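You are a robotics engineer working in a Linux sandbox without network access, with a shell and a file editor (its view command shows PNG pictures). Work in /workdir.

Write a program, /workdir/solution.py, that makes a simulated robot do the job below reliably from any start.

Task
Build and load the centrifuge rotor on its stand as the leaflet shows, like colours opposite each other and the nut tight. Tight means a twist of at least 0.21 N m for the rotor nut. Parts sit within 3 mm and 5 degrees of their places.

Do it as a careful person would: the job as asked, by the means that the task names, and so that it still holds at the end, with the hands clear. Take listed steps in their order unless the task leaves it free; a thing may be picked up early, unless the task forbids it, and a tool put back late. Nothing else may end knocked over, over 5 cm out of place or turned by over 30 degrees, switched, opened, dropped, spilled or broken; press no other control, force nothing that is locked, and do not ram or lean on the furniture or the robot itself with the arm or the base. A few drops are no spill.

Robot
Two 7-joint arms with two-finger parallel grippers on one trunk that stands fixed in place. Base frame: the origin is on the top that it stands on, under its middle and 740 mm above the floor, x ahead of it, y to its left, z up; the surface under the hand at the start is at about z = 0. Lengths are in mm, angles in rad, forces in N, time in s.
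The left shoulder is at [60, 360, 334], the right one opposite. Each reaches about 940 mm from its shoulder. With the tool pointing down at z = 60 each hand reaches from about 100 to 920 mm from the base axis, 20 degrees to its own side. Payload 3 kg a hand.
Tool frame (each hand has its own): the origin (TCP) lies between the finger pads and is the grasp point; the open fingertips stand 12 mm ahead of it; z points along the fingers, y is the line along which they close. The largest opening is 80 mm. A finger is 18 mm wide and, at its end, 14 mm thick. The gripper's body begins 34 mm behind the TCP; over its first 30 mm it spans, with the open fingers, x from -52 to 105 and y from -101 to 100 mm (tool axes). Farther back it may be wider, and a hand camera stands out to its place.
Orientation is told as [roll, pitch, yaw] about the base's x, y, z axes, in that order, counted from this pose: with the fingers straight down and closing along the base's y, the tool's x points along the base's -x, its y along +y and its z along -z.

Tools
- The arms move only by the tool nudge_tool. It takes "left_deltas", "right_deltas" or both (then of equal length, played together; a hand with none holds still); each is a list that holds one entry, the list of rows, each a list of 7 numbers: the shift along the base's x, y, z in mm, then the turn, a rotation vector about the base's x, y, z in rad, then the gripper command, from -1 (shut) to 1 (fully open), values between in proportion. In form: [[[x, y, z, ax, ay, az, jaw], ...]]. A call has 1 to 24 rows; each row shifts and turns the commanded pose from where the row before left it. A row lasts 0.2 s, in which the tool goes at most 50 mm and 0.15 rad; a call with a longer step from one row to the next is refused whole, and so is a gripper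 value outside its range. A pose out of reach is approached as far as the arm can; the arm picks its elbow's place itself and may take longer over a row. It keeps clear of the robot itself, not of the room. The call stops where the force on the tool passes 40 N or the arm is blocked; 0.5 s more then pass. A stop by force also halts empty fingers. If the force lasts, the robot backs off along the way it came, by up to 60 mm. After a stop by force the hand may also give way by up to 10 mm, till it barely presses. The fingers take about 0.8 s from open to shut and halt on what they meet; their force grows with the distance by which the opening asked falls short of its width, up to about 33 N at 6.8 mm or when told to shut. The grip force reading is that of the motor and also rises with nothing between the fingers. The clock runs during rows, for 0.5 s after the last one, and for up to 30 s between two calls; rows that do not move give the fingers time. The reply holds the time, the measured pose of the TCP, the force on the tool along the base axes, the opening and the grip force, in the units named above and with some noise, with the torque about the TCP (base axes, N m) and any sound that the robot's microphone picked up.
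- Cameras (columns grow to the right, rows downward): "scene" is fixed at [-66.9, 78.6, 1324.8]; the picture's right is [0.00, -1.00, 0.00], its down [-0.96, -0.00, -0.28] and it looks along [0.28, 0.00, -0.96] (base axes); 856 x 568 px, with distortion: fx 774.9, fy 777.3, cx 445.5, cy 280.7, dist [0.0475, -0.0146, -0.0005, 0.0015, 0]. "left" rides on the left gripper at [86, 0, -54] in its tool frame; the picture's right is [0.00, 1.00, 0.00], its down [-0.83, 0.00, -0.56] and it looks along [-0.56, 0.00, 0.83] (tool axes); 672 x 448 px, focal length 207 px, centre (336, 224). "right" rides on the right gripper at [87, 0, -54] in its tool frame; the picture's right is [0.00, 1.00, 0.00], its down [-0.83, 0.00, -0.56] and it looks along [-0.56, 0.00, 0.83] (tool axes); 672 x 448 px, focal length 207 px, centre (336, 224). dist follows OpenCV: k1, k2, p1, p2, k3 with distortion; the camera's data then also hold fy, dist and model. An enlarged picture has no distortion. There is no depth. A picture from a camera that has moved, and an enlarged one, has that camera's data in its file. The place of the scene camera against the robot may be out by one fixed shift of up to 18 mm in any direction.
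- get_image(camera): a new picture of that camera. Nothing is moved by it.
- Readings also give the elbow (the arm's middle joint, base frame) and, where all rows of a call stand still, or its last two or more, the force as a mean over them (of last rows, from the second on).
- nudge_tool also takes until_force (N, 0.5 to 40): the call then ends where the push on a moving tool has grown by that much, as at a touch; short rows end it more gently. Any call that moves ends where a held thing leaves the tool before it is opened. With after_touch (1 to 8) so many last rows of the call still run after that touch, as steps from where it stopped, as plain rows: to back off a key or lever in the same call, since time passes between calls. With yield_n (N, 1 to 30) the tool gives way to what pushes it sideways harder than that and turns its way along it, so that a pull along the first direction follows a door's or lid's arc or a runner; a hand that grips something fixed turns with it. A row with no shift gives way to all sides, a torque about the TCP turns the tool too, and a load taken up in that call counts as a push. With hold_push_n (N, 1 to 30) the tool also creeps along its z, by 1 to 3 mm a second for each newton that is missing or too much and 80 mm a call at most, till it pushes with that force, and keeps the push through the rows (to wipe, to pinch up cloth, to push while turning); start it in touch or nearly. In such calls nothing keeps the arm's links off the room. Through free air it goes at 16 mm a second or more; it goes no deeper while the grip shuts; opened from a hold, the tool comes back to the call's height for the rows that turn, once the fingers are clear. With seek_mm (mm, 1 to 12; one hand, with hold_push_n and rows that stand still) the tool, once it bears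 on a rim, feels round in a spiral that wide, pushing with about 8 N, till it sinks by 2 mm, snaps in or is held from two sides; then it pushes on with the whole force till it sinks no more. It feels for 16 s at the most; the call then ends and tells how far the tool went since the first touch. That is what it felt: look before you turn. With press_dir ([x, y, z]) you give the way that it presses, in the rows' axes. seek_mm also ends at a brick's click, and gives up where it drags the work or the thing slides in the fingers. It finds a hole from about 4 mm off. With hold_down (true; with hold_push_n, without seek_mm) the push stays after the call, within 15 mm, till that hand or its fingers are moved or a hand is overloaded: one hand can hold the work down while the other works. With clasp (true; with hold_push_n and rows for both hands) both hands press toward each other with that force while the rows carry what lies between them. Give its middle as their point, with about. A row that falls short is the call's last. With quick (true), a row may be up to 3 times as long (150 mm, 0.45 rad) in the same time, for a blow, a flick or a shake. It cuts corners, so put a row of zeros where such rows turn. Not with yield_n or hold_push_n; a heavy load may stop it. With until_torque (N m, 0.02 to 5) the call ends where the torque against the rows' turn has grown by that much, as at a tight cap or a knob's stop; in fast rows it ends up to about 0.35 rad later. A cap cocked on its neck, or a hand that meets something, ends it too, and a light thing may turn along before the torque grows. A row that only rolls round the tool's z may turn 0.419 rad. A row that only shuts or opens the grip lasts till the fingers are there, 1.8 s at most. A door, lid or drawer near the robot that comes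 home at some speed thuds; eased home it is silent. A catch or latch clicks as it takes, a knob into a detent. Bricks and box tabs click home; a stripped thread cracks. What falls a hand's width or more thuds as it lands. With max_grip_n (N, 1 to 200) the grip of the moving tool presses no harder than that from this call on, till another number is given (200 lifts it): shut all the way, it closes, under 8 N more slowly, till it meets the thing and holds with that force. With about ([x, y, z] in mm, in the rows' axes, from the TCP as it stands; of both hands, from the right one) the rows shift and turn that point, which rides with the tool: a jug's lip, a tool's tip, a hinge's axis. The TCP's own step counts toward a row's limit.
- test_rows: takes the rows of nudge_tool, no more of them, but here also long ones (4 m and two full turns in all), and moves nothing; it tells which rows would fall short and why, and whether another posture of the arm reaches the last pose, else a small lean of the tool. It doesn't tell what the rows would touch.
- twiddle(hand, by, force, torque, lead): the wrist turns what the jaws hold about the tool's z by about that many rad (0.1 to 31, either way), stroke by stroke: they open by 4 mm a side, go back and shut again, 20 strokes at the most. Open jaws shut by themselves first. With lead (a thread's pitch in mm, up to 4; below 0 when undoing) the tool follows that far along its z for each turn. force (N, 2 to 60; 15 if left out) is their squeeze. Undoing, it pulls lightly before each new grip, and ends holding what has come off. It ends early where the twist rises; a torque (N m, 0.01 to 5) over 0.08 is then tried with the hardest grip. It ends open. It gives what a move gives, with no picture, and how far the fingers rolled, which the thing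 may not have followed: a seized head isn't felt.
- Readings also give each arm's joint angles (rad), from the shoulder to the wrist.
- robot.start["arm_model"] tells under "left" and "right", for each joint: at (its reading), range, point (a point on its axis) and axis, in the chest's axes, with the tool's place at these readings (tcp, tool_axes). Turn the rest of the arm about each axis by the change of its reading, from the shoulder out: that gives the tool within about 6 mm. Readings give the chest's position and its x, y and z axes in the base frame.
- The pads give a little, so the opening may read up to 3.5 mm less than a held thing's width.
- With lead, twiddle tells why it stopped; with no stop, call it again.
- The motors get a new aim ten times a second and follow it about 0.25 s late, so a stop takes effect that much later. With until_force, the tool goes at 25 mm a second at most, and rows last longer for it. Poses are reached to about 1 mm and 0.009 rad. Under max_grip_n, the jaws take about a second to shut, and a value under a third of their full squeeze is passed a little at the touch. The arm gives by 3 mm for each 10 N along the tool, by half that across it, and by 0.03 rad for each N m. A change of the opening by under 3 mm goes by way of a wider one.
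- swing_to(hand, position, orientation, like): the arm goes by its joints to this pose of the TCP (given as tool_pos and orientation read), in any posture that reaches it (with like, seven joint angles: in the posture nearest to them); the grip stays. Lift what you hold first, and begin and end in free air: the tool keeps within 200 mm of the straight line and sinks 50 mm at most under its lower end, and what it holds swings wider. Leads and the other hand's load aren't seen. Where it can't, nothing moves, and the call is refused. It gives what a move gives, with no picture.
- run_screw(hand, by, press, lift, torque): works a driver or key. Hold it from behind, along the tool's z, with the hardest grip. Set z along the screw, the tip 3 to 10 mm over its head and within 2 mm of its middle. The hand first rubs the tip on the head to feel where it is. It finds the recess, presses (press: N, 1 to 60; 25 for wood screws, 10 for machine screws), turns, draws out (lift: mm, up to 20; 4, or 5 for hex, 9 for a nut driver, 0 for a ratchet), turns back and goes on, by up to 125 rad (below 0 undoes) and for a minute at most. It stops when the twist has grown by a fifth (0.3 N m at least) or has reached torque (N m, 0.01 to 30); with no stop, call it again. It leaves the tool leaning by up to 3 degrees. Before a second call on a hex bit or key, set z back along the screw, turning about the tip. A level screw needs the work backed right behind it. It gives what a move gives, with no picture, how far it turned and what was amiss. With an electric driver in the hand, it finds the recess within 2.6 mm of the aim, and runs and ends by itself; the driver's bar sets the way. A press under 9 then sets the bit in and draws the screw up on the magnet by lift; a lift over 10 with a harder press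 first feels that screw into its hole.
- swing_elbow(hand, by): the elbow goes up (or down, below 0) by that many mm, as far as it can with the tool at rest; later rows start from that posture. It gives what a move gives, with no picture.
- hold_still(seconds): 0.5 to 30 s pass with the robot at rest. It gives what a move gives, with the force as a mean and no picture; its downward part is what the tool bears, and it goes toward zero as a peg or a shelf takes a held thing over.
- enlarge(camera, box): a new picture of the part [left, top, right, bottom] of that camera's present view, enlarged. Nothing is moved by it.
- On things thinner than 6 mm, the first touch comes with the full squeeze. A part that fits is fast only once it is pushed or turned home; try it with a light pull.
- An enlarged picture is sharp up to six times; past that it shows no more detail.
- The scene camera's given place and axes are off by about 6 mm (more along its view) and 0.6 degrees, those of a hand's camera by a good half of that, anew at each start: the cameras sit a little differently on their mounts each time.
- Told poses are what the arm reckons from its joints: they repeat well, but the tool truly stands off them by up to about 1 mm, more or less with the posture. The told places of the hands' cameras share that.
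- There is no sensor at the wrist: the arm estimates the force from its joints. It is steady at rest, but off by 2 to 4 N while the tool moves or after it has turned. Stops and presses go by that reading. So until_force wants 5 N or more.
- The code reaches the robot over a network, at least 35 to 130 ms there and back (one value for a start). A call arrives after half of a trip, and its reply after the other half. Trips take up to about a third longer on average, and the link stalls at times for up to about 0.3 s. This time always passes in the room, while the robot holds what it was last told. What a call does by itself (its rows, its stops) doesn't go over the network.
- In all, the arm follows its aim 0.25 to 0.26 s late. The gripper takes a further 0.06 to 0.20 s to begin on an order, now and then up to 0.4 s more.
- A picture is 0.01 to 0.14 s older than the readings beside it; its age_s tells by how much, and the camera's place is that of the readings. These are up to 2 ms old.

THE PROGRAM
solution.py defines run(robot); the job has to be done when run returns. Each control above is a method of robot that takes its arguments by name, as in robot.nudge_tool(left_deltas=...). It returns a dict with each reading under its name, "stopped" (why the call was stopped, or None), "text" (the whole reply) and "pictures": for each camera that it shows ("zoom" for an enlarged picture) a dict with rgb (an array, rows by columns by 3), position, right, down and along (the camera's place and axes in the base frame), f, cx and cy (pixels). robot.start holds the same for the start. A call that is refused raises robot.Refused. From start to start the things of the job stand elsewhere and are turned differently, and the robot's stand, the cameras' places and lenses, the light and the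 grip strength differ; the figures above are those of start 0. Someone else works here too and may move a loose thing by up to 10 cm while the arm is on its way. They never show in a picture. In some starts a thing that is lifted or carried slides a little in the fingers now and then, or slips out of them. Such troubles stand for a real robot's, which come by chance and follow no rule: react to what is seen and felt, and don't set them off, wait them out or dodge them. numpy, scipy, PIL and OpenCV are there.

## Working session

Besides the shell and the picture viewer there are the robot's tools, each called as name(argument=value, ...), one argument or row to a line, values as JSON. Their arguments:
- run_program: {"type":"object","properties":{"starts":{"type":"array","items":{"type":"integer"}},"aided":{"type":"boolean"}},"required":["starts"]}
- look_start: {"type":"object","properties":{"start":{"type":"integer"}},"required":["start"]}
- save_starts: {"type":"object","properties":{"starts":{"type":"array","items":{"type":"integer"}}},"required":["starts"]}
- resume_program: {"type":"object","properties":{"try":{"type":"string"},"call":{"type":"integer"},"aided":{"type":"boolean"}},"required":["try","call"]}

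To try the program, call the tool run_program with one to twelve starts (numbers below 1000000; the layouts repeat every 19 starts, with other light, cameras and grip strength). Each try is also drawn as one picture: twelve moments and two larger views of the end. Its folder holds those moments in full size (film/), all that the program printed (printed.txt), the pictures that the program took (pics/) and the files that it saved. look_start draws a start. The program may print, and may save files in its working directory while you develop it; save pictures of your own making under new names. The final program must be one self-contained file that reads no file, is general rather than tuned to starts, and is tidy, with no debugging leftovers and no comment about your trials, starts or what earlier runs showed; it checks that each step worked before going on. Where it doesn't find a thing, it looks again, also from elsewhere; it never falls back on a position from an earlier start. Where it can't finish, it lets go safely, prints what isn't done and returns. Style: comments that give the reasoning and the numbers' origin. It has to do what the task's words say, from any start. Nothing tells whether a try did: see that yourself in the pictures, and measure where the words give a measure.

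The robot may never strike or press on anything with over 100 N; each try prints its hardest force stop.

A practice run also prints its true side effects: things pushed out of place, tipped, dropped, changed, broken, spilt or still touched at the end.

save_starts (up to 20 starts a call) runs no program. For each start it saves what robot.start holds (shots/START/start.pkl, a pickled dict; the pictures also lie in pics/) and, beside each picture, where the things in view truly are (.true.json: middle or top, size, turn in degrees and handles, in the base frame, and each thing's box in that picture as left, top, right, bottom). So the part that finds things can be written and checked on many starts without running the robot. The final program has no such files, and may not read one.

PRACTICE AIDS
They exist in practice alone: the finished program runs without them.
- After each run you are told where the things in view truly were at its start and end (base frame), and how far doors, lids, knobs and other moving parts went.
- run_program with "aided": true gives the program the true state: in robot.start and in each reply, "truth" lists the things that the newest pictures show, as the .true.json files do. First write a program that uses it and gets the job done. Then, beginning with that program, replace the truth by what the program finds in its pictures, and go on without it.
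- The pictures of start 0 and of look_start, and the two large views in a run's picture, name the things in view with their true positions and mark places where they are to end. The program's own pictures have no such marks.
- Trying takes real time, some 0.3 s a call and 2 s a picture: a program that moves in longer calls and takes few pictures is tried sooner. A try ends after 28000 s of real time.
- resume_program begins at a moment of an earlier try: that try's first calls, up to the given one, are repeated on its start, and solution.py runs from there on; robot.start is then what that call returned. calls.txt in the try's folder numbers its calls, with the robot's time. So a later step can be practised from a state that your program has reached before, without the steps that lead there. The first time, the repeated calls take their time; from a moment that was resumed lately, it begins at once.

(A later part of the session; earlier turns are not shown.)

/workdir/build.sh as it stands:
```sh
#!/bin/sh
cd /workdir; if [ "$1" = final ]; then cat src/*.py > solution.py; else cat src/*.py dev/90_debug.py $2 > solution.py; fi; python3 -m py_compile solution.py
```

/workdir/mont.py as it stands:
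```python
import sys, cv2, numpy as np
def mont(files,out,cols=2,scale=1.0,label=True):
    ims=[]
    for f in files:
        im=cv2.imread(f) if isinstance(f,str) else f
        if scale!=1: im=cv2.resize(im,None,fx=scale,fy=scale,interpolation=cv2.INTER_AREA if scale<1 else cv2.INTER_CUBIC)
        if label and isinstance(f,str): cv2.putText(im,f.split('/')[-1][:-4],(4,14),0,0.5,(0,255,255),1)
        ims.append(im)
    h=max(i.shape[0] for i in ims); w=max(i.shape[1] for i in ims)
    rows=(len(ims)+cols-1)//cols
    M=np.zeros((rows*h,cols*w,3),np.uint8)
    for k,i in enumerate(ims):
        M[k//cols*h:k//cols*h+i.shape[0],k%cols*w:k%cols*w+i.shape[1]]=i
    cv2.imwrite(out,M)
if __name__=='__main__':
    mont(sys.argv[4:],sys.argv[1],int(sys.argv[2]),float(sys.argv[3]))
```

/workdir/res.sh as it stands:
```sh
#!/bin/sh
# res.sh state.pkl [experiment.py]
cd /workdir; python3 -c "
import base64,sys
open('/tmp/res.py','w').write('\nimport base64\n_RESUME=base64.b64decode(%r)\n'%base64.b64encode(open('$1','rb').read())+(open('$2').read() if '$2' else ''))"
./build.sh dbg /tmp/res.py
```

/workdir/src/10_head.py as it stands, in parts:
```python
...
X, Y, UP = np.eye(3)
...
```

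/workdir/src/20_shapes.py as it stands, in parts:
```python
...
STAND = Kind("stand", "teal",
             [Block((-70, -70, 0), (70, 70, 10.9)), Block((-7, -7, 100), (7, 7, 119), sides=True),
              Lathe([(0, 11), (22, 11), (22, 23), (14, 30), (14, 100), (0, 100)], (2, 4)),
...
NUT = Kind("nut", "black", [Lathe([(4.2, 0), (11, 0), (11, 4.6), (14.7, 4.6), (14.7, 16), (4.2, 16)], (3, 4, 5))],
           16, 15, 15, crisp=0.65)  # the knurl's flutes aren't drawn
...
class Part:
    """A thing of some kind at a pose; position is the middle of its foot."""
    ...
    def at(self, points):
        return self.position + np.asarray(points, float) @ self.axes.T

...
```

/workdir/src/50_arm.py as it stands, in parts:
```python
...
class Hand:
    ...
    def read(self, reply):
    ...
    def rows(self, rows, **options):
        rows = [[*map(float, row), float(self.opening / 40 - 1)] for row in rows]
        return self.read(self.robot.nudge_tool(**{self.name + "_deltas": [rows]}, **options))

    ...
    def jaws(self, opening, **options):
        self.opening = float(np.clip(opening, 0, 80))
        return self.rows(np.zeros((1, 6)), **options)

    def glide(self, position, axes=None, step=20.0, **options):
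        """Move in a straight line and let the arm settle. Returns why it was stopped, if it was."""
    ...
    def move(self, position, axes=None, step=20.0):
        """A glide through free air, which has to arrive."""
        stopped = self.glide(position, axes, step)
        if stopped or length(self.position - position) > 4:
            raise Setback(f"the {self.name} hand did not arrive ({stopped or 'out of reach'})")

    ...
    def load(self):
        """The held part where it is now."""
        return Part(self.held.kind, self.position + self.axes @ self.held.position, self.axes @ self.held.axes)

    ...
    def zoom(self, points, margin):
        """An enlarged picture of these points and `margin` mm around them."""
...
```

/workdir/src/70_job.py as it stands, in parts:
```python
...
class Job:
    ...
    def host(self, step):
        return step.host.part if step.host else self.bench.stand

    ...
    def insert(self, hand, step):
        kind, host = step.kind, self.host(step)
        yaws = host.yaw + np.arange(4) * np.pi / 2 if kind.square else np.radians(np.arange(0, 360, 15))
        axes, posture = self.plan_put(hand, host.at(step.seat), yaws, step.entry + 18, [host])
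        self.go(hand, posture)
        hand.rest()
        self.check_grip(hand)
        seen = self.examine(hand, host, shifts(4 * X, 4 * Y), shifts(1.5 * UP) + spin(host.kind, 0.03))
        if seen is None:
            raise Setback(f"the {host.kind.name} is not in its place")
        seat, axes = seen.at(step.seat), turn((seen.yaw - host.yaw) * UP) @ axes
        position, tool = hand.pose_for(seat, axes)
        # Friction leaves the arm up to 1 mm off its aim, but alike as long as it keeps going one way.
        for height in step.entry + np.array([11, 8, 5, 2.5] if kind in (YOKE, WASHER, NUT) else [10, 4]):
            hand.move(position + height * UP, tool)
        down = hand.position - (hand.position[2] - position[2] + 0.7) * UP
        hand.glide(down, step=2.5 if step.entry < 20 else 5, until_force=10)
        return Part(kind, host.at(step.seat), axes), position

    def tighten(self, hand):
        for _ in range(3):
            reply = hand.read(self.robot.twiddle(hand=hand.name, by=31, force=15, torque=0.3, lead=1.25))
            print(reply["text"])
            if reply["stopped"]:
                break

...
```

```bash
cd /workdir; cut -c1-250 runs/017_start19/log.txt; echo; cut -c1-250 runs/017_start23/log.txt
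```

```text
[1]   glide left at [468.4, 259.0, 330.1] miss [-0.3, 0.0, 0.1] rot 0 F [0.4, -0.2, -1.7] w 79.9
[2]   glide right at [639.7, -121.8, 330.4] miss [0.0, 0.0, 0.4] rot 0 F [-0.5, -1.0, -0.4] w 79.9
[82] calibrate right [365.61, 89.77, -0.0] -0.05 cpu 3.61
[119] calibrate left [365.33, 90.03, -0.0] 0.11 cpu 3.79
[119] look_around mounts [[-1.7, 2.5, 1.5, 3.5, -3.6, -5.9], [-0.9, 1.7, -3.9, 0.1, 0.3, 2.0]] [('yoke', 301, 297), ('bucke', 130, -61), ('bucke', 436, -189), ('bucke', 403, -32), ('bucke', 521, -190), ('tube', 468, 332), ('tube', 481, 285), ('red a'
[119] STEP 0 yoke call 88
[119] plan_pick yoke [300.89, 297.33, 0.0] right yaw 75.0 lean 0.0 [1.22, 0.8, 0.0, 1.56, 0.0, 0.77, -0.09] cpu 0.38
[141]   fit 13 yoke 0.64 top [301.23, 297.51, 28.0] d [0.34, 0.18, 0.0] turn [0.0, 0.0, -0.24]
[147]   glide right at [301.2, 296.6, 49.4] miss [-0.03, -0.91, -0.6] rot [-0.03, -0.11, -0.06] F [1.7, 0.5, 4.4] w 54.0
[149]   glide right at [301.1, 297.9, 25.8] miss [-0.13, 0.39, 0.8] rot [-0.03, -0.11, -0.06] F [-0.7, -0.7, 1.1] w 54.0
[152]   glide right at [301.6, 297.9, 70.4] miss [0.1, 0.2, -0.4] rot 0 F [-1.1, 0.3, -2.7] w 37.1
[152] plan_put held [0.09, 0.09, 25.8] [0.97, 0.19, -0.0, 2.22, -0.0, 0.74, -0.75] cpu 0.02
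[158]   fit 14 yoke 0.56 top [365.6, 90.7, 190.72] d [0.17, 0.98, -1.09] turn [-0.19, -0.03, 0.32]
[158] check_grip held [-0.76, -0.24, 26.88] tilt 0.33 cpu 0.53
[158]   fit 15 stand 0.61 top [365.73, 89.96, 146.11] d [0.26, 0.06, 0.11] turn [0.0, 0.0, 0.03]
[160]   glide right at [366.0, 89.7, 184.3] miss [0.27, 0.44, 0.3] rot [0.26, 0.1, 0.12] F [0.3, 1.7, -1.0] w 37.1
[161]   glide right at [365.3, 88.6, 181.1] miss [-0.43, -0.66, 0.1] rot [-0.25, -0.04, 0.12] F [-0.8, 1.3, 0.4] w 37.1
[162]   glide right at [366.0, 90.0, 177.6] miss [0.27, 0.74, -0.4] rot [-0.25, -0.04, 0.12] F [-1.1, 0.8, 0.5] w 37.1
[163]   glide right at [365.3, 89.1, 175.3] miss [-0.43, -0.16, -0.2] rot [0.26, 0.04, -0.17] F [-1.0, 0.0, -0.4] w 37.1
[166]   glide right at [365.4, 89.5, 126.6] miss [0.1, 0.4, 0.3] rot 0 F [2.0, 4.4, 1.3] w 37.1
[168]   glide right at [365.8, 89.1, 156.8] miss [0.3, -0.3, 0.2] rot 0 F [2.3, 1.6, -2.7] w 54.4
[168]   fit 16 yoke 0.63 top [365.56, 90.26, 126.85] d [0.09, 0.37, -1.15] turn [0.0, 0.0, 0.0]
[168] STEP 1 washer call 113
[168] plan_pick washer [524.55, 399.97, 0.0] left yaw -90.0 lean 0.0 [-0.09, 0.33, -0.0, 2.49, 0.0, 0.31, -1.66] cpu 0.16
[179]   fit 17 washer 0.47 top [524.75, 399.9, 8.0] d [0.2, -0.08, 0.0] turn [0.0, 0.0, 0.0]
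[181]   glide left at [525.2, 400.2, 30.7] miss [0.45, 0.3, 0.7] rot [0.0, 0.0, -0.01] F [-1.6, -0.1, 0.9] w 50.0
[183]   glide left at [525.0, 398.9, 13.3] miss [0.25, -1.0, -0.2] rot [0.0, 0.0, -0.01] F [-0.2, 0.0, 0.5] w 50.0
[186]   glide left at [525.0, 398.7, 58.1] miss [0.1, -0.2, -0.1] rot 0 F [-0.3, 0.2, -1.7] w 33.1
[186] plan_put held [1.0, -0.15, 13.2] [0.72, -0.13, -0.0, 2.69, 0.0, 0.59, -0.06] cpu 0.05
[193]   fit 18 washer 0.63 top [366.6, 88.69, 169.69] d [1.21, -1.13, -1.91] turn [-0.01, -0.01, -0.0]
[193] check_grip held [-0.66, -0.1, 15.1] tilt 0.02 cpu 0.32
[193]   fit 19 yoke 0.67 top [365.46, 88.98, 126.56] d [-0.01, -0.91, -1.44] turn [0.0, 0.0, -0.04]
[195]   glide left at [365.1, 90.0, 171.0] miss [0.03, 0.48, 0.33] rot [-0.3, -0.14, -0.27] F [0.3, 0.3, -1.2] w 33.1
[196]   glide left at [365.6, 88.9, 168.0] miss [0.53, -0.62, 0.33] rot [0.03, 0.35, 0.13] F [0.5, 0.4, -0.9] w 33.1
[197]   glide left at [364.9, 89.8, 164.5] miss [-0.17, 0.28, -0.17] rot [0.19, -0.05, 0.13] F [1.2, 0.5, -1.2] w 33.1
[198]   glide left at [365.0, 89.7, 162.3] miss [-0.07, 0.18, 0.13] rot [-0.18, -0.18, -0.27] F [1.6, 0.4, -0.5] w 33.1
[201]   STOP left stopped in row 8 (left hand): the force on the tool changed by as much as was asked; the commanded pose now lies on the row's line, as far along as the tool got [365.0, 89.4, 146.2] F [-1.5, -0.9, -1.1] w 33.1 []
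[201]   glide left at [365.0, 89.4, 146.2] miss [0.0, -0.3, 5.23] rot 0 F [-1.5, -0.9, -1.1] w 33.1
[201] PRINT SETBACK the washer does not go in

[1]   glide left at [508.1, 293.4, 330.0] miss [-0.2, -0.1, 0.0] rot 0 F [0.4, 0.0, 0.0] w 79.9
[2]   glide right at [595.4, -101.8, 330.4] miss [-0.1, 0.2, 0.4] rot 0 F [-1.1, -0.4, -1.0] w 79.9
[79] calibrate right [365.4, 39.87, 0.0] -0.13 cpu 3.67
[114] calibrate left [365.61, 40.06, 0.0] -0.2 cpu 3.66
[114] look_around mounts [[3.3, 0.1, -2.2, 7.2, -0.7, 4.6], [-5.6, 2.7, -0.4, 8.1, -4.9, 5.9]] [('yoke', 310, 219), ('bucke', 446, -258), ('bucke', 285, -265), ('bucke', 218, -36), ('bucke', 279, -127), ('tube', 484, 285), ('tube', 474, 331), ('red a
[114] STEP 0 yoke call 88
[114] plan_pick yoke [309.61, 219.43, 0.0] right yaw 60.0 lean 0.0 [1.16, 0.63, 0.0, 1.89, -0.0, 0.62, 0.12] cpu 0.34
[136]   fit 13 yoke 0.61 top [309.57, 218.65, 28.0] d [-0.05, -0.78, 0.0] turn [0.0, 0.0, 0.02]
[141]   glide right at [309.0, 219.3, 49.9] miss [-0.57, 0.65, -0.1] rot [0.0, 0.0, 0.1] F [0.1, 1.9, -0.4] w 54.0
[143]   glide right at [310.0, 218.4, 25.2] miss [0.43, -0.25, 0.2] rot [0.0, 0.0, 0.1] F [0.1, 0.7, 0.4] w 54.0
[146]   glide right at [309.7, 217.7, 70.3] miss [-0.2, -0.6, 0.0] rot 0 F [-0.6, 1.9, -2.2] w 37.4
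[146] plan_put held [-0.14, 0.47, 25.3] [0.92, 0.08, 0.0, 2.38, 0.0, 0.68, -0.14] cpu 0.02
[152]   fit 14 yoke 0.58 top [366.27, 40.38, 191.34] d [0.81, 0.13, -0.86] turn [-0.17, 0.09, 0.31]
[152] check_grip held [-0.55, -0.17, 26.15] tilt 0.19 cpu 0.8
[152]   fit 15 stand 0.54 top [365.27, 39.92, 146.33] d [-0.23, -0.04, 0.33] turn [0.0, 0.0, 0.02]
[154]   glide right at [365.4, 39.1, 182.8] miss [0.59, -0.35, -0.69] rot [0.28, -0.16, 0.06] F [-0.1, 0.6, -0.8] w 37.4
[156]   glide right at [364.6, 40.0, 181.3] miss [-0.21, 0.55, 0.81] rot [-0.22, 0.12, 0.06] F [-0.1, 0.4, -1.8] w 37.4
[156]   glide right at [364.5, 39.7, 177.0] miss [-0.31, 0.25, -0.49] rot [-0.17, 0.09, 0.06] F [-0.2, 0.5, -1.8] w 37.4
[158]   glide right at [365.5, 39.1, 175.5] miss [0.69, -0.35, 0.51] rot [0.28, -0.16, 0.06] F [0.1, 0.7, -1.2] w 37.4
[160]   glide right at [364.8, 39.7, 125.4] miss [-0.7, 0.6, -0.39] rot 0 F [0.6, 3.6, -1.8] w 37.4
[163]   glide right at [364.8, 39.1, 154.9] miss [-0.2, -0.3, -0.3] rot 0 F [-0.1, -0.4, -0.2] w 54.5
[163]   fit 16 yoke 0.58 top [365.32, 39.96, 126.93] d [-0.18, -0.0, -1.07] turn [0.0, 0.0, 0.0]
[163] STEP 1 washer call 113
[163] plan_pick washer [446.4, 190.84, 0.0] right yaw 90.0 lean 0.0 [0.96, 0.75, 0.0, 1.7, -0.0, 0.69, -0.61] cpu 0.24
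[169]   fit 17 washer 0.5 top [445.86, 191.41, 8.0] d [-0.54, 0.57, 0.0] turn [0.0, 0.0, 0.0]
[172]   glide right at [445.4, 191.4, 30.4] miss [-0.46, -0.01, 0.4] rot [-0.23, -0.06, 0.24] F [1.2, 1.3, 0.6] w 50.4
[173]   glide right at [445.7, 191.1, 13.3] miss [-0.16, -0.31, -0.2] rot [-0.23, -0.06, 0.24] F [-1.6, -0.3, -0.2] w 50.4
[176]   glide right at [445.9, 191.3, 58.1] miss [0.2, 0.1, -0.3] rot 0 F [-0.5, -0.2, -0.4] w 32.3
[176] plan_put held [-0.26, -0.14, 13.4] [0.92, 0.11, 0.0, 2.38, -0.0, 0.66, 0.13] cpu 0.05
[181]   fit 18 washer 0.54 top [367.14, 41.36, 170.46] d [1.47, 1.54, -1.44] turn [0.18, -0.18, 0.0]
[181] check_grip held [-2.43, -0.09, 14.83] tilt 0.48 cpu 0.34
[181]   fit 19 yoke 0.59 top [365.36, 39.83, 127.23] d [-0.14, -0.13, -0.77] turn [0.0, 0.0, 0.07]
[183]   glide right at [363.7, 38.4, 171.3] miss [0.03, 0.13, 0.21] rot [0.22, 0.11, 0.29] F [-1.4, -1.9, -1.8] w 32.3
[184]   glide right at [363.7, 38.3, 168.2] miss [0.03, 0.03, 0.11] rot [-0.19, 0.27, -0.22] F [-2.4, -2.2, -2.7] w 32.3
[185]   glide right at [363.6, 38.7, 164.8] miss [-0.07, 0.43, -0.29] rot [0.1, -0.42, 0.3] F [-2.1, -0.7, -0.9] w 32.3
[186]   glide right at [363.5, 38.0, 163.1] miss [-0.17, -0.27, 0.51] rot [-0.19, 0.27, -0.34] F [-0.8, -2.8, -0.5] w 32.3
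[189]   STOP right stopped in row 10 (right hand): the force on the tool changed by as much as was asked; the commanded pose now lies on the row's line, as far along as the tool got [364.1, 38.8, 146.1] F [-0.7, 1.1, -1.0] w 32.3 []
[189]   glide right at [364.1, 38.8, 146.1] miss [0.6, 0.8, 4.71] rot 0 F [-0.7, 1.1, -1.0] w 32.3
[189] PRINT SETBACK the washer does not go in
```

View /workdir/runs/017_start19/film.png

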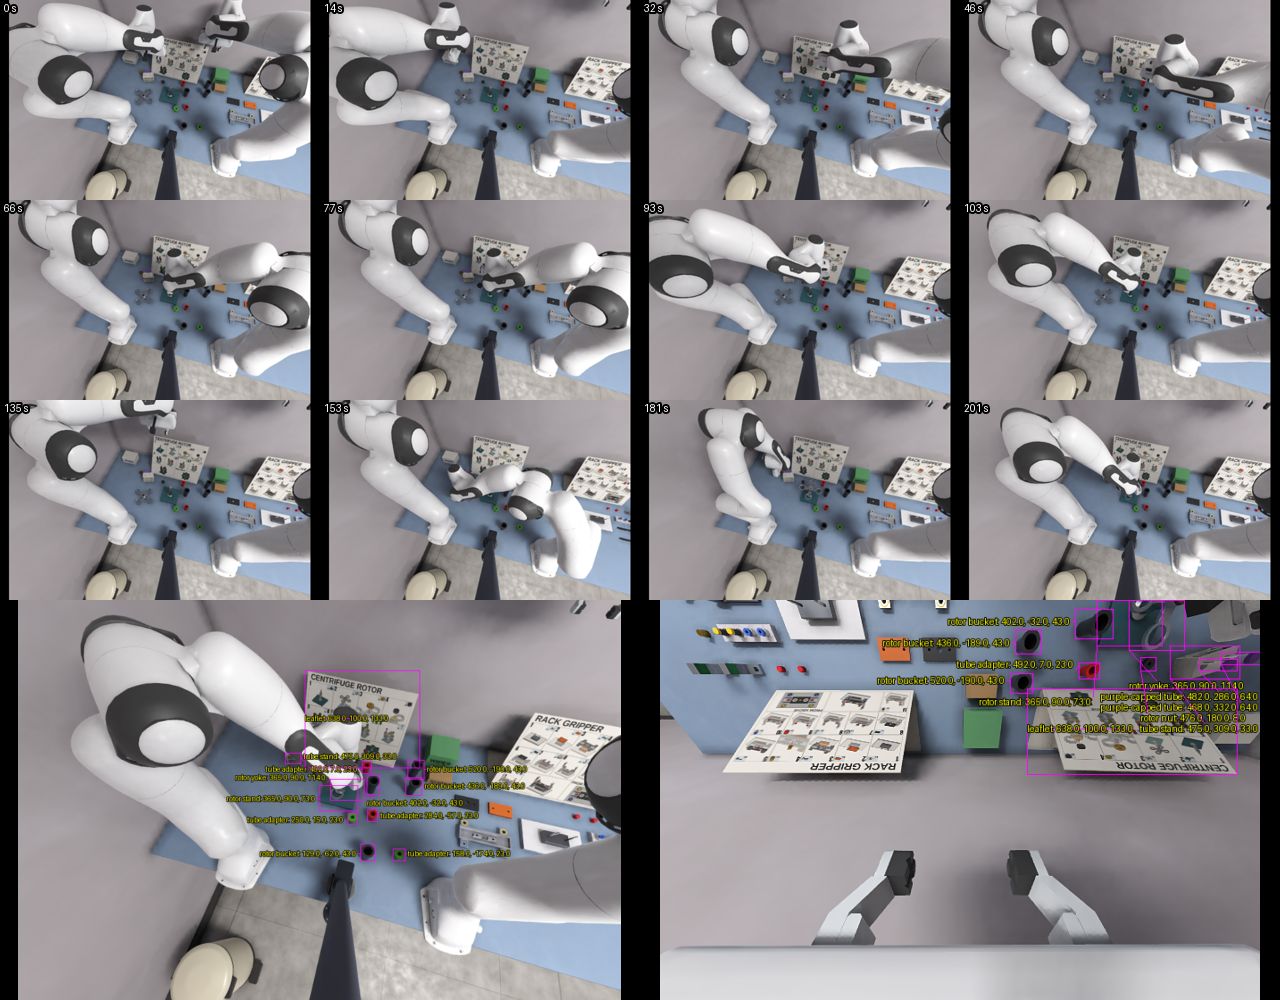

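```bash
cd /workdir; python3 mont.py v/a.png 2 1 runs/017_start19/fit016.jpg runs/017_start19/fit019.jpg runs/017_start19/fit004.jpg runs/016_start19/fit022.jpg; ls v | head -80; tail -5 runs/017_start19/calls.txt
```

```text
a.jpg
a.png
b.jpg
m0.jpg
m1.jpg
m2.jpg
m3.jpg
m4.jpg
132 195.3 s nudge_tool
133 196.4 s nudge_tool
134 197.4 s nudge_tool
135 198.5 s nudge_tool
136 200.8 s nudge_tool
```

View /workdir/v/a.png

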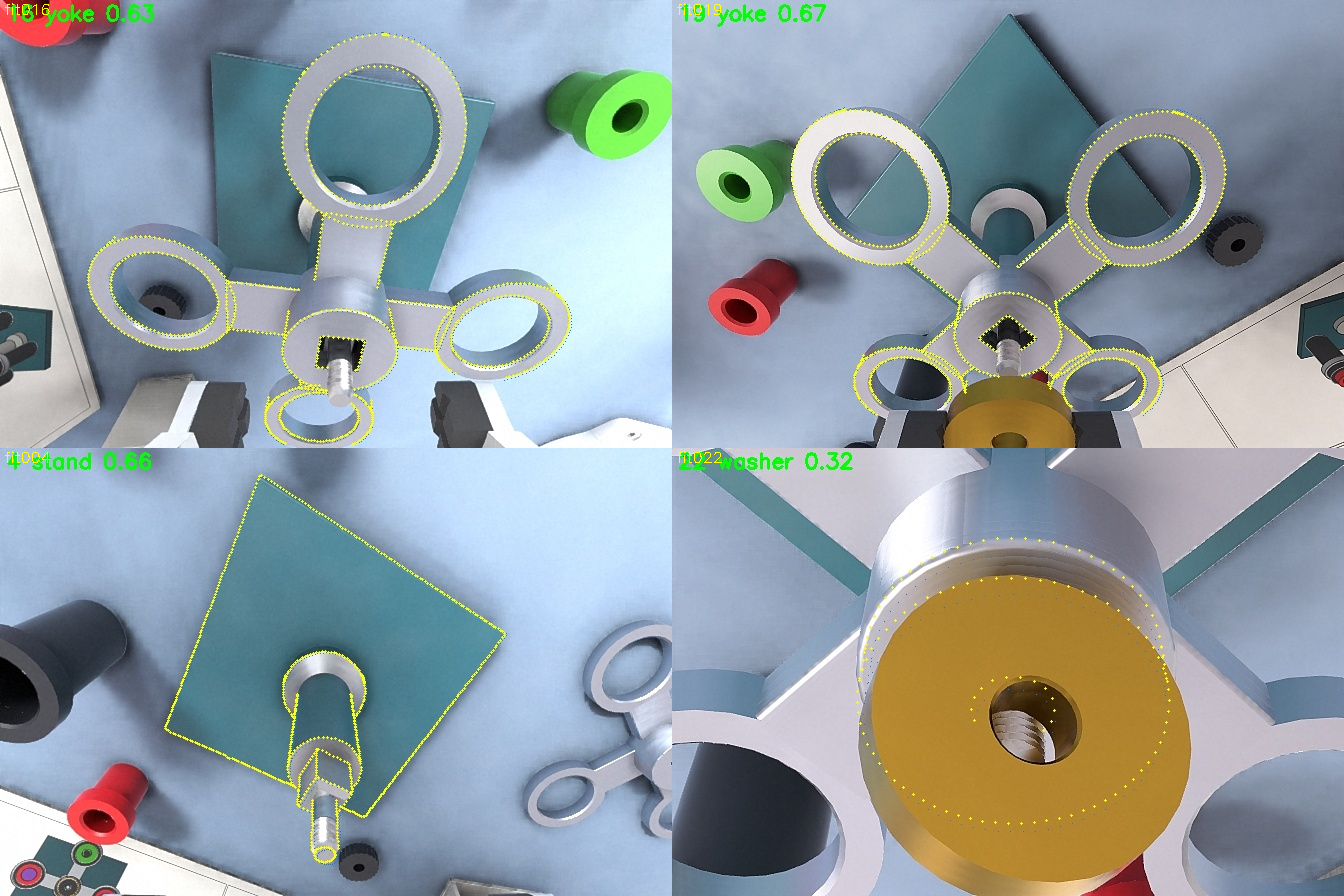

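```bash
cd /workdir; cat > /tmp/e1.py <<'E'
def _experiment(job):
    h=job.hands[0]; h.opening=0
    def rep(t): print(t,h.position,'F',h.force,'M',h.moment,'w',h.width)
    rep('start')
    v=h.zoom([h.position-20*UP],30); cv2.imwrite('a0.jpg',v.rgb[...,::-1])
    for i in range(4):
        r=h.rows([[0,0,-1.5,0,0,0],[0]*6,[0]*6]); rep('down'); 
    print(r['text'])
    v=h.zoom([h.position-20*UP],30); cv2.imwrite('a1.jpg',v.rgb[...,::-1])
    h.jaws(50); h.move(h.position+25*UP)
    v=h.zoom([[365,90,132]],30); cv2.imwrite('a2.jpg',v.rgb[...,::-1])
E
python3 - <<'E'
import pickle
D=pickle.load(open('/workdir/runs/017_start19/state_113.pkl','rb')); D['opening'][0]=0
pickle.dump(D,open('/tmp/s.pkl','wb'))
E
./res.sh /tmp/s.pkl /tmp/e1.py
```

```text
(no output)
```

resume_program(
  try="017_start19",
  call=136,
  aided=true,
)

```text
start 19: the program ran to its end; ended at 210 s after 11 calls; force stops 0; side effects: none; picture: runs/018_start19/film.png
truly, at the start (base frame, mm): rotor yoke middle [301.0, 298.0, 14.0], turned -114.0 degrees; clamp washer middle [525.0, 400.0, 4.0], turned -90.0 degrees; rotor bucket middle [402.0, -32.0, 43.0], turned -156.0 degrees; tube adapter middle [284.0, -57.0, 23.0], turned 170.0 degrees; rotor bucket middle [436.0, -189.0, 43.0], turned 171.0 degrees; tube adapter middle [158.0, -174.0, 23.0], turned -143.0 degrees; rotor bucket middle [520.0, -190.0, 43.0], turned -103.0 degrees; tube adapter middle [492.0, 7.0, 23.0], turned -15.0 degrees; rotor bucket middle [129.0, -62.0, 43.0], turned -133.0 degrees; tube adapter middle [250.0, 15.0, 23.0], turned 54.0 degrees; purple-capped tube middle [482.0, 286.0, 64.0], turned -74.0 degrees; purple-capped tube middle [468.0, 332.0, 64.0], turned -74.0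 degrees; rotor nut middle [476.0, 180.0, 8.0], turned 93.0 degrees; tube stand middle [475.0, 309.0, 33.0], turned -74.0 degrees; leaflet middle [638.0, 100.0, 133.0], turned -92.0 degrees; carton of wipes middle [645.0, -290.0, 38.0], turned -90.0 degrees
truly, at the end (base frame, mm): rotor yoke middle [365.0, 90.0, 114.0], turned -90.0 degrees; clamp washer middle [365.0, 90.0, 132.0], turned -45.0 degrees; rotor bucket middle [402.0, -32.0, 43.0], turned -156.0 degrees; tube adapter middle [284.0, -57.0, 23.0], turned 170.0 degrees; rotor bucket middle [436.0, -189.0, 43.0], turned 171.0 degrees; tube adapter middle [158.0, -174.0, 23.0], turned -143.0 degrees; rotor bucket middle [520.0, -190.0, 43.0], turned -103.0 degrees; tube adapter middle [492.0, 7.0, 23.0], turned -15.0 degrees; rotor bucket middle [129.0, -62.0, 43.0], turned -133.0 degrees; tube adapter middle [250.0, 15.0, 23.0], turned 54.0 degrees; purple-capped tube middle [482.0, 286.0, 64.0], turned -74.0 degrees; purple-capped tube middle [468.0, 332.0, 64.0], turned -74.0 degrees; rotor nut middle [476.0, 180.0, 8.0], turned 93.0 degrees; rotor stand middle [365.0, 90.0, 73.0], turned -90.0 degrees; leaflet middle [638.0, 100.0, 133.0], turned -92.0 degrees; tube stand middle [475.0, 309.0, 33.0], turned -74.0 degrees
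start [365.1  89.6 146. ] F [-1.5 -1.  -1. ] M [ 0.01 -0.07  0.08] w 33.1
down [365.2  89.3 144.8] F [-1.7 -0.3 -0.6] M [ 0.   -0.04  0.12] w 33.1
down [365.3  89.7 143.7] F [-0.7 -0.3 -0.8] M [-0.04  0.    0.13] w 33.1
down [365.3  89.5 141.5] F [-1.1 -1.2 -1.1] M [-0.01 -0.06  0.12] w 33.1
down [365.4  89.4 141.3] F [-0.8 -0.8  1.7] M [-0.08 -0.01  0.09] w 33.1
time: 207.6
left_tool_pos: [365.4, 89.4, 141.3]
left_orientation: [0.0, -0.004, -0.789]
left_ft_force: [-0.8, -0.8, 1.7]
left_mean force: [-1.04, -0.57, 1.67]
left_moment: [-0.08, -0.01, 0.09]
left_gripper_width: 33.1
left_grasp_force: 40.7
left_joint angles: [0.672, -0.035, 0.052, 2.705, 0.005, 0.468, -0.068]
left_elbow: [113.0, 312.1, 652.9]
right_tool_pos: [586.8, -360.1, 607.9]
right_orientation: [0.002, 0.0, 0.004]
right_ft_force: [-0.6, -1.2, -4.3]
right_mean force: [-0.64, -1.19, -4.22]
right_moment: [0.34, 0.61, -0.36]
right_gripper_width: 54.4
right_grasp_force: 0.0
right_joint angles: [0.204, 0.0, -0.206, 1.349, 0.002, 1.792, -0.003]
right_elbow: [142.9, -359.9, 650.0]
left joints allow a turn about the tool's z of: [3.491, -2.094]
chest position: [-0.1, 0.1, 334.1]
chest axes: [[1.0, 0.0, 0.0], [0.0, 1.0, 0.0], [0.0, 0.0, 1.0]]
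head pan, tilt: [0.258, 1.129]
```

```bash
cd /workdir; python3 - <<'E'
def sub(f,a,b,c=1):
    s=open(f).read(); assert a in s,(f,a); open(f,'w').write(s.replace(a,b,c))
sub('src/20_shapes.py',"(70, 70, 10.9)","(70, 70, 12)")
f='src/70_job.py'
sub(f,'''        down = hand.position - (hand.position[2] - position[2] + 0.7) * UP
        hand.glide(down, step=2.5 if step.entry < 20 else 5, until_force=10)
        return Part(kind, host.at(step.seat), axes), position
''','''        self.lower(hand, position[2] + (step.entry - 1.5 if kind is NUT else 0), 2.5 if step.entry < 20 else 5)
        return Part(kind, host.at(step.seat), axes), position

    def lower(self, hand, height, pace):
        """Slide the held part down till the tool is at this height. An edge that catches is tried again."""
        for attempt in range(4):
            if attempt == 2:
                hand.rows(np.zeros((2, 6)), hold_push_n=10, seek_mm=3, press_dir=[0, 0, -1])
            else:
                hand.glide(hand.position + (height - 1 - hand.position[2]) * UP, step=pace, until_force=10)
            if hand.position[2] < height + 2:
                return
            pace = 1.5
''')
sub(f,'''    def tighten(self, hand):
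''','''    def tighten(self, hand):
        roll = np.concatenate([np.zeros(3), 0.3 * hand.axes[:, 2]])
        for _ in range(2):
            reply = hand.rows([roll] * 5, hold_push_n=5)
            print(reply["stopped"], hand.position, hand.force, hand.moment, hand.q[6])
''')
sub(f,'''            print(reply["text"])
''','''            print([l for l in reply["text"].split("\\n") if not l.startswith(("left_", "right_", "chest", "head"))], hand.position, hand.moment, [k for k in reply if not k.startswith(("left_", "right_", "chest", "head"))])
''')
E
./build.sh
```

```text
(no output)
```

run_program(
  starts=[19,23,25],
  aided=true,
)

```text
start 19: the program ran to its end; ended at 831 s after 454 calls; force stops 0; side effects: none; picture: runs/019_start19/film.png
truly, at the start (base frame, mm): rotor yoke middle [301.0, 298.0, 14.0], turned -114.0 degrees; clamp washer middle [525.0, 400.0, 4.0], turned -90.0 degrees; rotor bucket middle [402.0, -32.0, 43.0], turned -156.0 degrees; tube adapter middle [284.0, -57.0, 23.0], turned 170.0 degrees; rotor bucket middle [436.0, -189.0, 43.0], turned 171.0 degrees; tube adapter middle [158.0, -174.0, 23.0], turned -143.0 degrees; rotor bucket middle [520.0, -190.0, 43.0], turned -103.0 degrees; tube adapter middle [492.0, 7.0, 23.0], turned -15.0 degrees; rotor bucket middle [129.0, -62.0, 43.0], turned -133.0 degrees; tube adapter middle [250.0, 15.0, 23.0], turned 54.0 degrees; purple-capped tube middle [482.0, 286.0, 64.0], turned -74.0 degrees; purple-capped tube middle [468.0, 332.0, 64.0], turned -74.0 degrees; rotor nut middle [476.0, 180.0, 8.0], turned 93.0 degrees; tube stand middle [475.0, 309.0, 33.0], turned -74.0 degrees; leaflet middle [638.0, 100.0, 133.0], turned -92.0 degrees; carton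 of wipes middle [645.0, -290.0, 38.0], turned -90.0 degrees
truly, at the end (base frame, mm): rotor yoke middle [365.0, 91.0, 114.0], turned -91.0 degrees; clamp washer middle [364.0, 91.0, 132.0], turned -146.0 degrees; rotor bucket middle [427.0, 89.0, 80.0], turned 158.0 degrees; tube adapter middle [364.0, 29.0, 111.0], turned 154.0 degrees; rotor bucket middle [301.0, 92.0, 79.0], turned -175.0 degrees; tube adapter middle [300.0, 91.0, 111.0], turned -97.0 degrees; rotor bucket middle [364.0, 28.0, 80.0], turned -104.0 degrees; tube adapter middle [365.0, 155.0, 111.0], turned -90.0 degrees; rotor bucket middle [365.0, 154.0, 80.0], turned -103.0 degrees; tube adapter middle [427.0, 89.0, 111.0], turned 69.0 degrees; purple-capped tube middle [482.0, 286.0, 64.0], turned -74.0 degrees; purple-capped tube middle [468.0, 332.0, 64.0], turned -74.0 degrees; rotor nut middle [365.0, 90.0, 144.0], turned 155.0 degrees; tube stand middle [475.0, 309.0, 33.0], turned -74.0 degrees; leaflet middle [638.0, 100.0, 133.0], turned -92.0 degrees; rotor stand middle [365.0, 90.0, 73.0], turned -90.0 degrees
None [365.   89.9 158.5] [-4.6  2.8  6.1] [-0.28 -0.26 -0.11] -1.546
None [365.1  89.8 158. ] [-3.1  0.2  3.4] [-0.07  0.06 -0.01] -3.04
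['time: 310.4', 'fingers rolled: 15.882', 'strokes: 6'] [365.2  90.  153. ] [-0.07  0.04 -0.02] ['stopped', 'text', 'time', 'fingers rolled', 'strokes', 'truth', 'pictures']
['time: 375.6', 'fingers rolled: 15.708', 'strokes: 6'] [364.9  89.8 148.6] [-0.17  0.09 -0.17] ['stopped', 'text', 'time', 'fingers rolled', 'strokes', 'truth', 'pictures']
['time: 427.5', 'fingers rolled: 7.261', 'strokes: 5', 'stopped: the twist at the wrist rose to the torque asked for'] [364.7  90.2 149.5] [-0.01 -0.02 -0.02] ['stopped', 'text', 'time', 'fingers rolled', 'strokes', 'truth', 'pictures']
SETBACK things have been moved near the tube
SETBACK things have been moved near the tube
SETBACK things have been moved near the tube

start 23: the program ran to its end; ended at 712 s after 391 calls; force stops 0; side effects: cr insert1 is still touched; picture: runs/019_start23/film.png
truly, at the start (base frame, mm): rotor yoke middle [309.0, 219.0, 14.0], turned 179.0 degrees; clamp washer middle [446.0, 192.0, 4.0], turned -14.0 degrees; rotor bucket middle [279.0, -128.0, 43.0], turned 115.0 degrees; tube adapter middle [211.0, -181.0, 23.0], turned 74.0 degrees; rotor bucket middle [286.0, -265.0, 43.0], turned -139.0 degrees; tube adapter middle [166.0, -117.0, 23.0], turned -173.0 degrees; rotor bucket middle [446.0, -258.0, 43.0], turned -45.0 degrees; tube adapter middle [494.0, 90.0, 23.0], turned 33.0 degrees; rotor bucket middle [218.0, -37.0, 43.0], turned -85.0 degrees; tube adapter middle [177.0, 98.0, 23.0], turned -28.0 degrees; purple-capped tube middle [484.0, 285.0, 64.0], turned -77.0 degrees; purple-capped tube middle [473.0, 332.0, 64.0], turned -77.0 degrees; rotor nut middle [356.0, 378.0, 8.0], turned -162.0 degrees; leaflet middle [639.0, 40.0, 133.0], turned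 -90.0 degrees; tube stand middle [478.0, 308.0, 33.0], turned -77.0 degrees; carton of wipes middle [645.0, -340.0, 38.0], turned -90.0 degrees
truly, at the end (base frame, mm): rotor yoke middle [365.0, 40.0, 114.0], turned 180.0 degrees; clamp washer middle [365.0, 39.0, 132.0], turned -59.0 degrees; rotor bucket middle [365.0, 103.0, 80.0], turned 130.0 degrees; tube adapter middle [365.0, -23.0, 111.0], turned 104.0 degrees; tube adapter middle [132.0, -195.0, 68.0], turned -175.0 degrees; rotor bucket middle [365.0, -23.0, 80.0], turned -30.0 degrees; tube adapter middle [365.0, 103.0, 111.0], turned 123.0 degrees; rotor bucket middle [428.0, 40.0, 80.0], turned -25.0 degrees; tube adapter middle [428.0, 40.0, 111.0], turned -88.0 degrees; purple-capped tube middle [484.0, 285.0, 64.0], turned -77.0 degrees; purple-capped tube middle [473.0, 332.0, 64.0], turned -77.0 degrees; rotor stand middle [365.0, 40.0, 73.0], turned -90.0 degrees; gripper housing middle [310.0, -525.0, 9.0], turned -90.0 degrees; gripper cover middle [445.0, -465.0, 4.0], turned -90.0 degrees; carton of seals middle [530.0, -345.0, 20.0], turned -90.0 degrees
None [365.6  40.2 158.1] [-0.6 -1.3  3.7] [ 0.08  0.25 -0.11] -1.485
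None [365.3  39.6 157.8] [ 1.  -1.3  3.7] [ 0.11  0.45 -0.11] -2.979
['time: 298.9', 'fingers rolled: 15.882', 'strokes: 6'] [365.4  39.8 153.7] [0.14 0.32 0.15] ['stopped', 'text', 'time', 'fingers rolled', 'strokes', 'truth', 'pictures']
['time: 361.1', 'fingers rolled: 15.708', 'strokes: 6'] [365.1  40.  150.8] [ 0.16  0.3  -0.13] ['stopped', 'text', 'time', 'fingers rolled', 'strokes', 'truth', 'pictures']
['time: 406.1', 'fingers rolled: 4.102', 'strokes: 5', 'stopped: the twist at the wrist rose to the torque asked for'] [365.3  40.  150. ] [ 0.22  0.23 -0.12] ['stopped', 'text', 'time', 'fingers rolled', 'strokes', 'truth', 'pictures']
SETBACK things have been moved near the green adapter
SETBACK the right arm refuses a posture (it found no way there; nothing moved)

start 25: the program ran to its end; ended at 864 s after 503 calls; force stops 0; side effects: none; picture: runs/019_start25/film.png
truly, at the start (base frame, mm): rotor yoke middle [348.0, 273.0, 14.0], turned -89.0 degrees; clamp washer middle [360.0, 466.0, 4.0], turned 88.0 degrees; rotor bucket middle [380.0, -76.0, 43.0], turned 20.0 degrees; tube adapter middle [226.0, 90.0, 23.0], turned -155.0 degrees; rotor bucket middle [408.0, -223.0, 43.0], turned -140.0 degrees; tube adapter middle [501.0, 68.0, 23.0], turned 133.0 degrees; rotor bucket middle [252.0, -224.0, 43.0], turned -17.0 degrees; tube adapter middle [304.0, -134.0, 23.0], turned 29.0 degrees; rotor bucket middle [460.0, -52.0, 43.0], turned 40.0 degrees; tube adapter middle [226.0, -7.0, 23.0], turned -166.0 degrees; purple-capped tube middle [520.0, 372.0, 64.0], turned -91.0 degrees; purple-capped tube middle [520.0, 420.0, 64.0], turned -91.0 degrees; rotor nut middle [132.0, 87.0, 8.0], turned 55.0 degrees; tube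 stand middle [520.0, 396.0, 33.0], turned -91.0 degrees; carton of wipes middle [645.0, -290.0, 38.0], turned -90.0 degrees; leaflet middle [642.0, 95.0, 133.0], turned -90.0 degrees
truly, at the end (base frame, mm): rotor yoke middle [365.0, 90.0, 114.0], turned -91.0 degrees; clamp washer middle [364.0, 90.0, 132.0], turned 27.0 degrees; rotor bucket middle [365.0, 152.0, 80.0], turned 35.0 degrees; tube adapter middle [366.0, 152.0, 111.0], turned -140.0 degrees; rotor bucket middle [363.0, 27.0, 80.0], turned -125.0 degrees; tube adapter middle [428.0, 89.0, 111.0], turned 148.0 degrees; rotor bucket middle [302.0, 91.0, 79.0], turned 13.0 degrees; tube adapter middle [364.0, 27.0, 111.0], turned 44.0 degrees; rotor bucket middle [428.0, 88.0, 80.0], turned 69.0 degrees; tube adapter middle [301.0, 91.0, 111.0], turned 178.0 degrees; purple-capped tube middle [520.0, 372.0, 64.0], turned -91.0 degrees; purple-capped tube middle [520.0, 420.0, 64.0], turned -91.0 degrees; rotor nut middle [365.0, 90.0, 144.0], turned -14.0 degrees; tube stand middle [520.0, 396.0, 33.0], turned -91.0 degrees; carton of spares middle [645.0, 540.0, 30.0], turned -90.0 degrees; leaflet middle [642.0, 95.0, 133.0], turned -90.0 degrees
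SETBACK things have been moved near the nut
None [365.   90.1 158.3] [-5.3 -0.2  3.1] [ 0.23 -0.18 -0.1 ] -1.566
None [365.2  90.  157.8] [-6.1  2.3  3. ] [-0.45 -0.27 -0.16] -3.058
['time: 386.1', 'fingers rolled: 15.882', 'strokes: 6'] [364.9  90.1 153.5] [-0.15 -0.31 -0.05] ['stopped', 'text', 'time', 'fingers rolled', 'strokes', 'truth', 'pictures']
['time: 449.6', 'fingers rolled: 15.708', 'strokes: 6'] [365.3  89.7 150.1] [-0.3  -0.05 -0.01] ['stopped', 'text', 'time', 'fingers rolled', 'strokes', 'truth', 'pictures']
['time: 496.9', 'fingers rolled: 5.009', 'strokes: 5', 'stopped: the twist at the wrist rose to the torque asked for'] [364.8  90.4 148.4] [ 0.01 -0.04 -0.15] ['stopped', 'text', 'time', 'fingers rolled', 'strokes', 'truth', 'pictures']
SETBACK things have been moved near the tube
SETBACK things have been moved near the tube
SETBACK things have been moved near the tube
```

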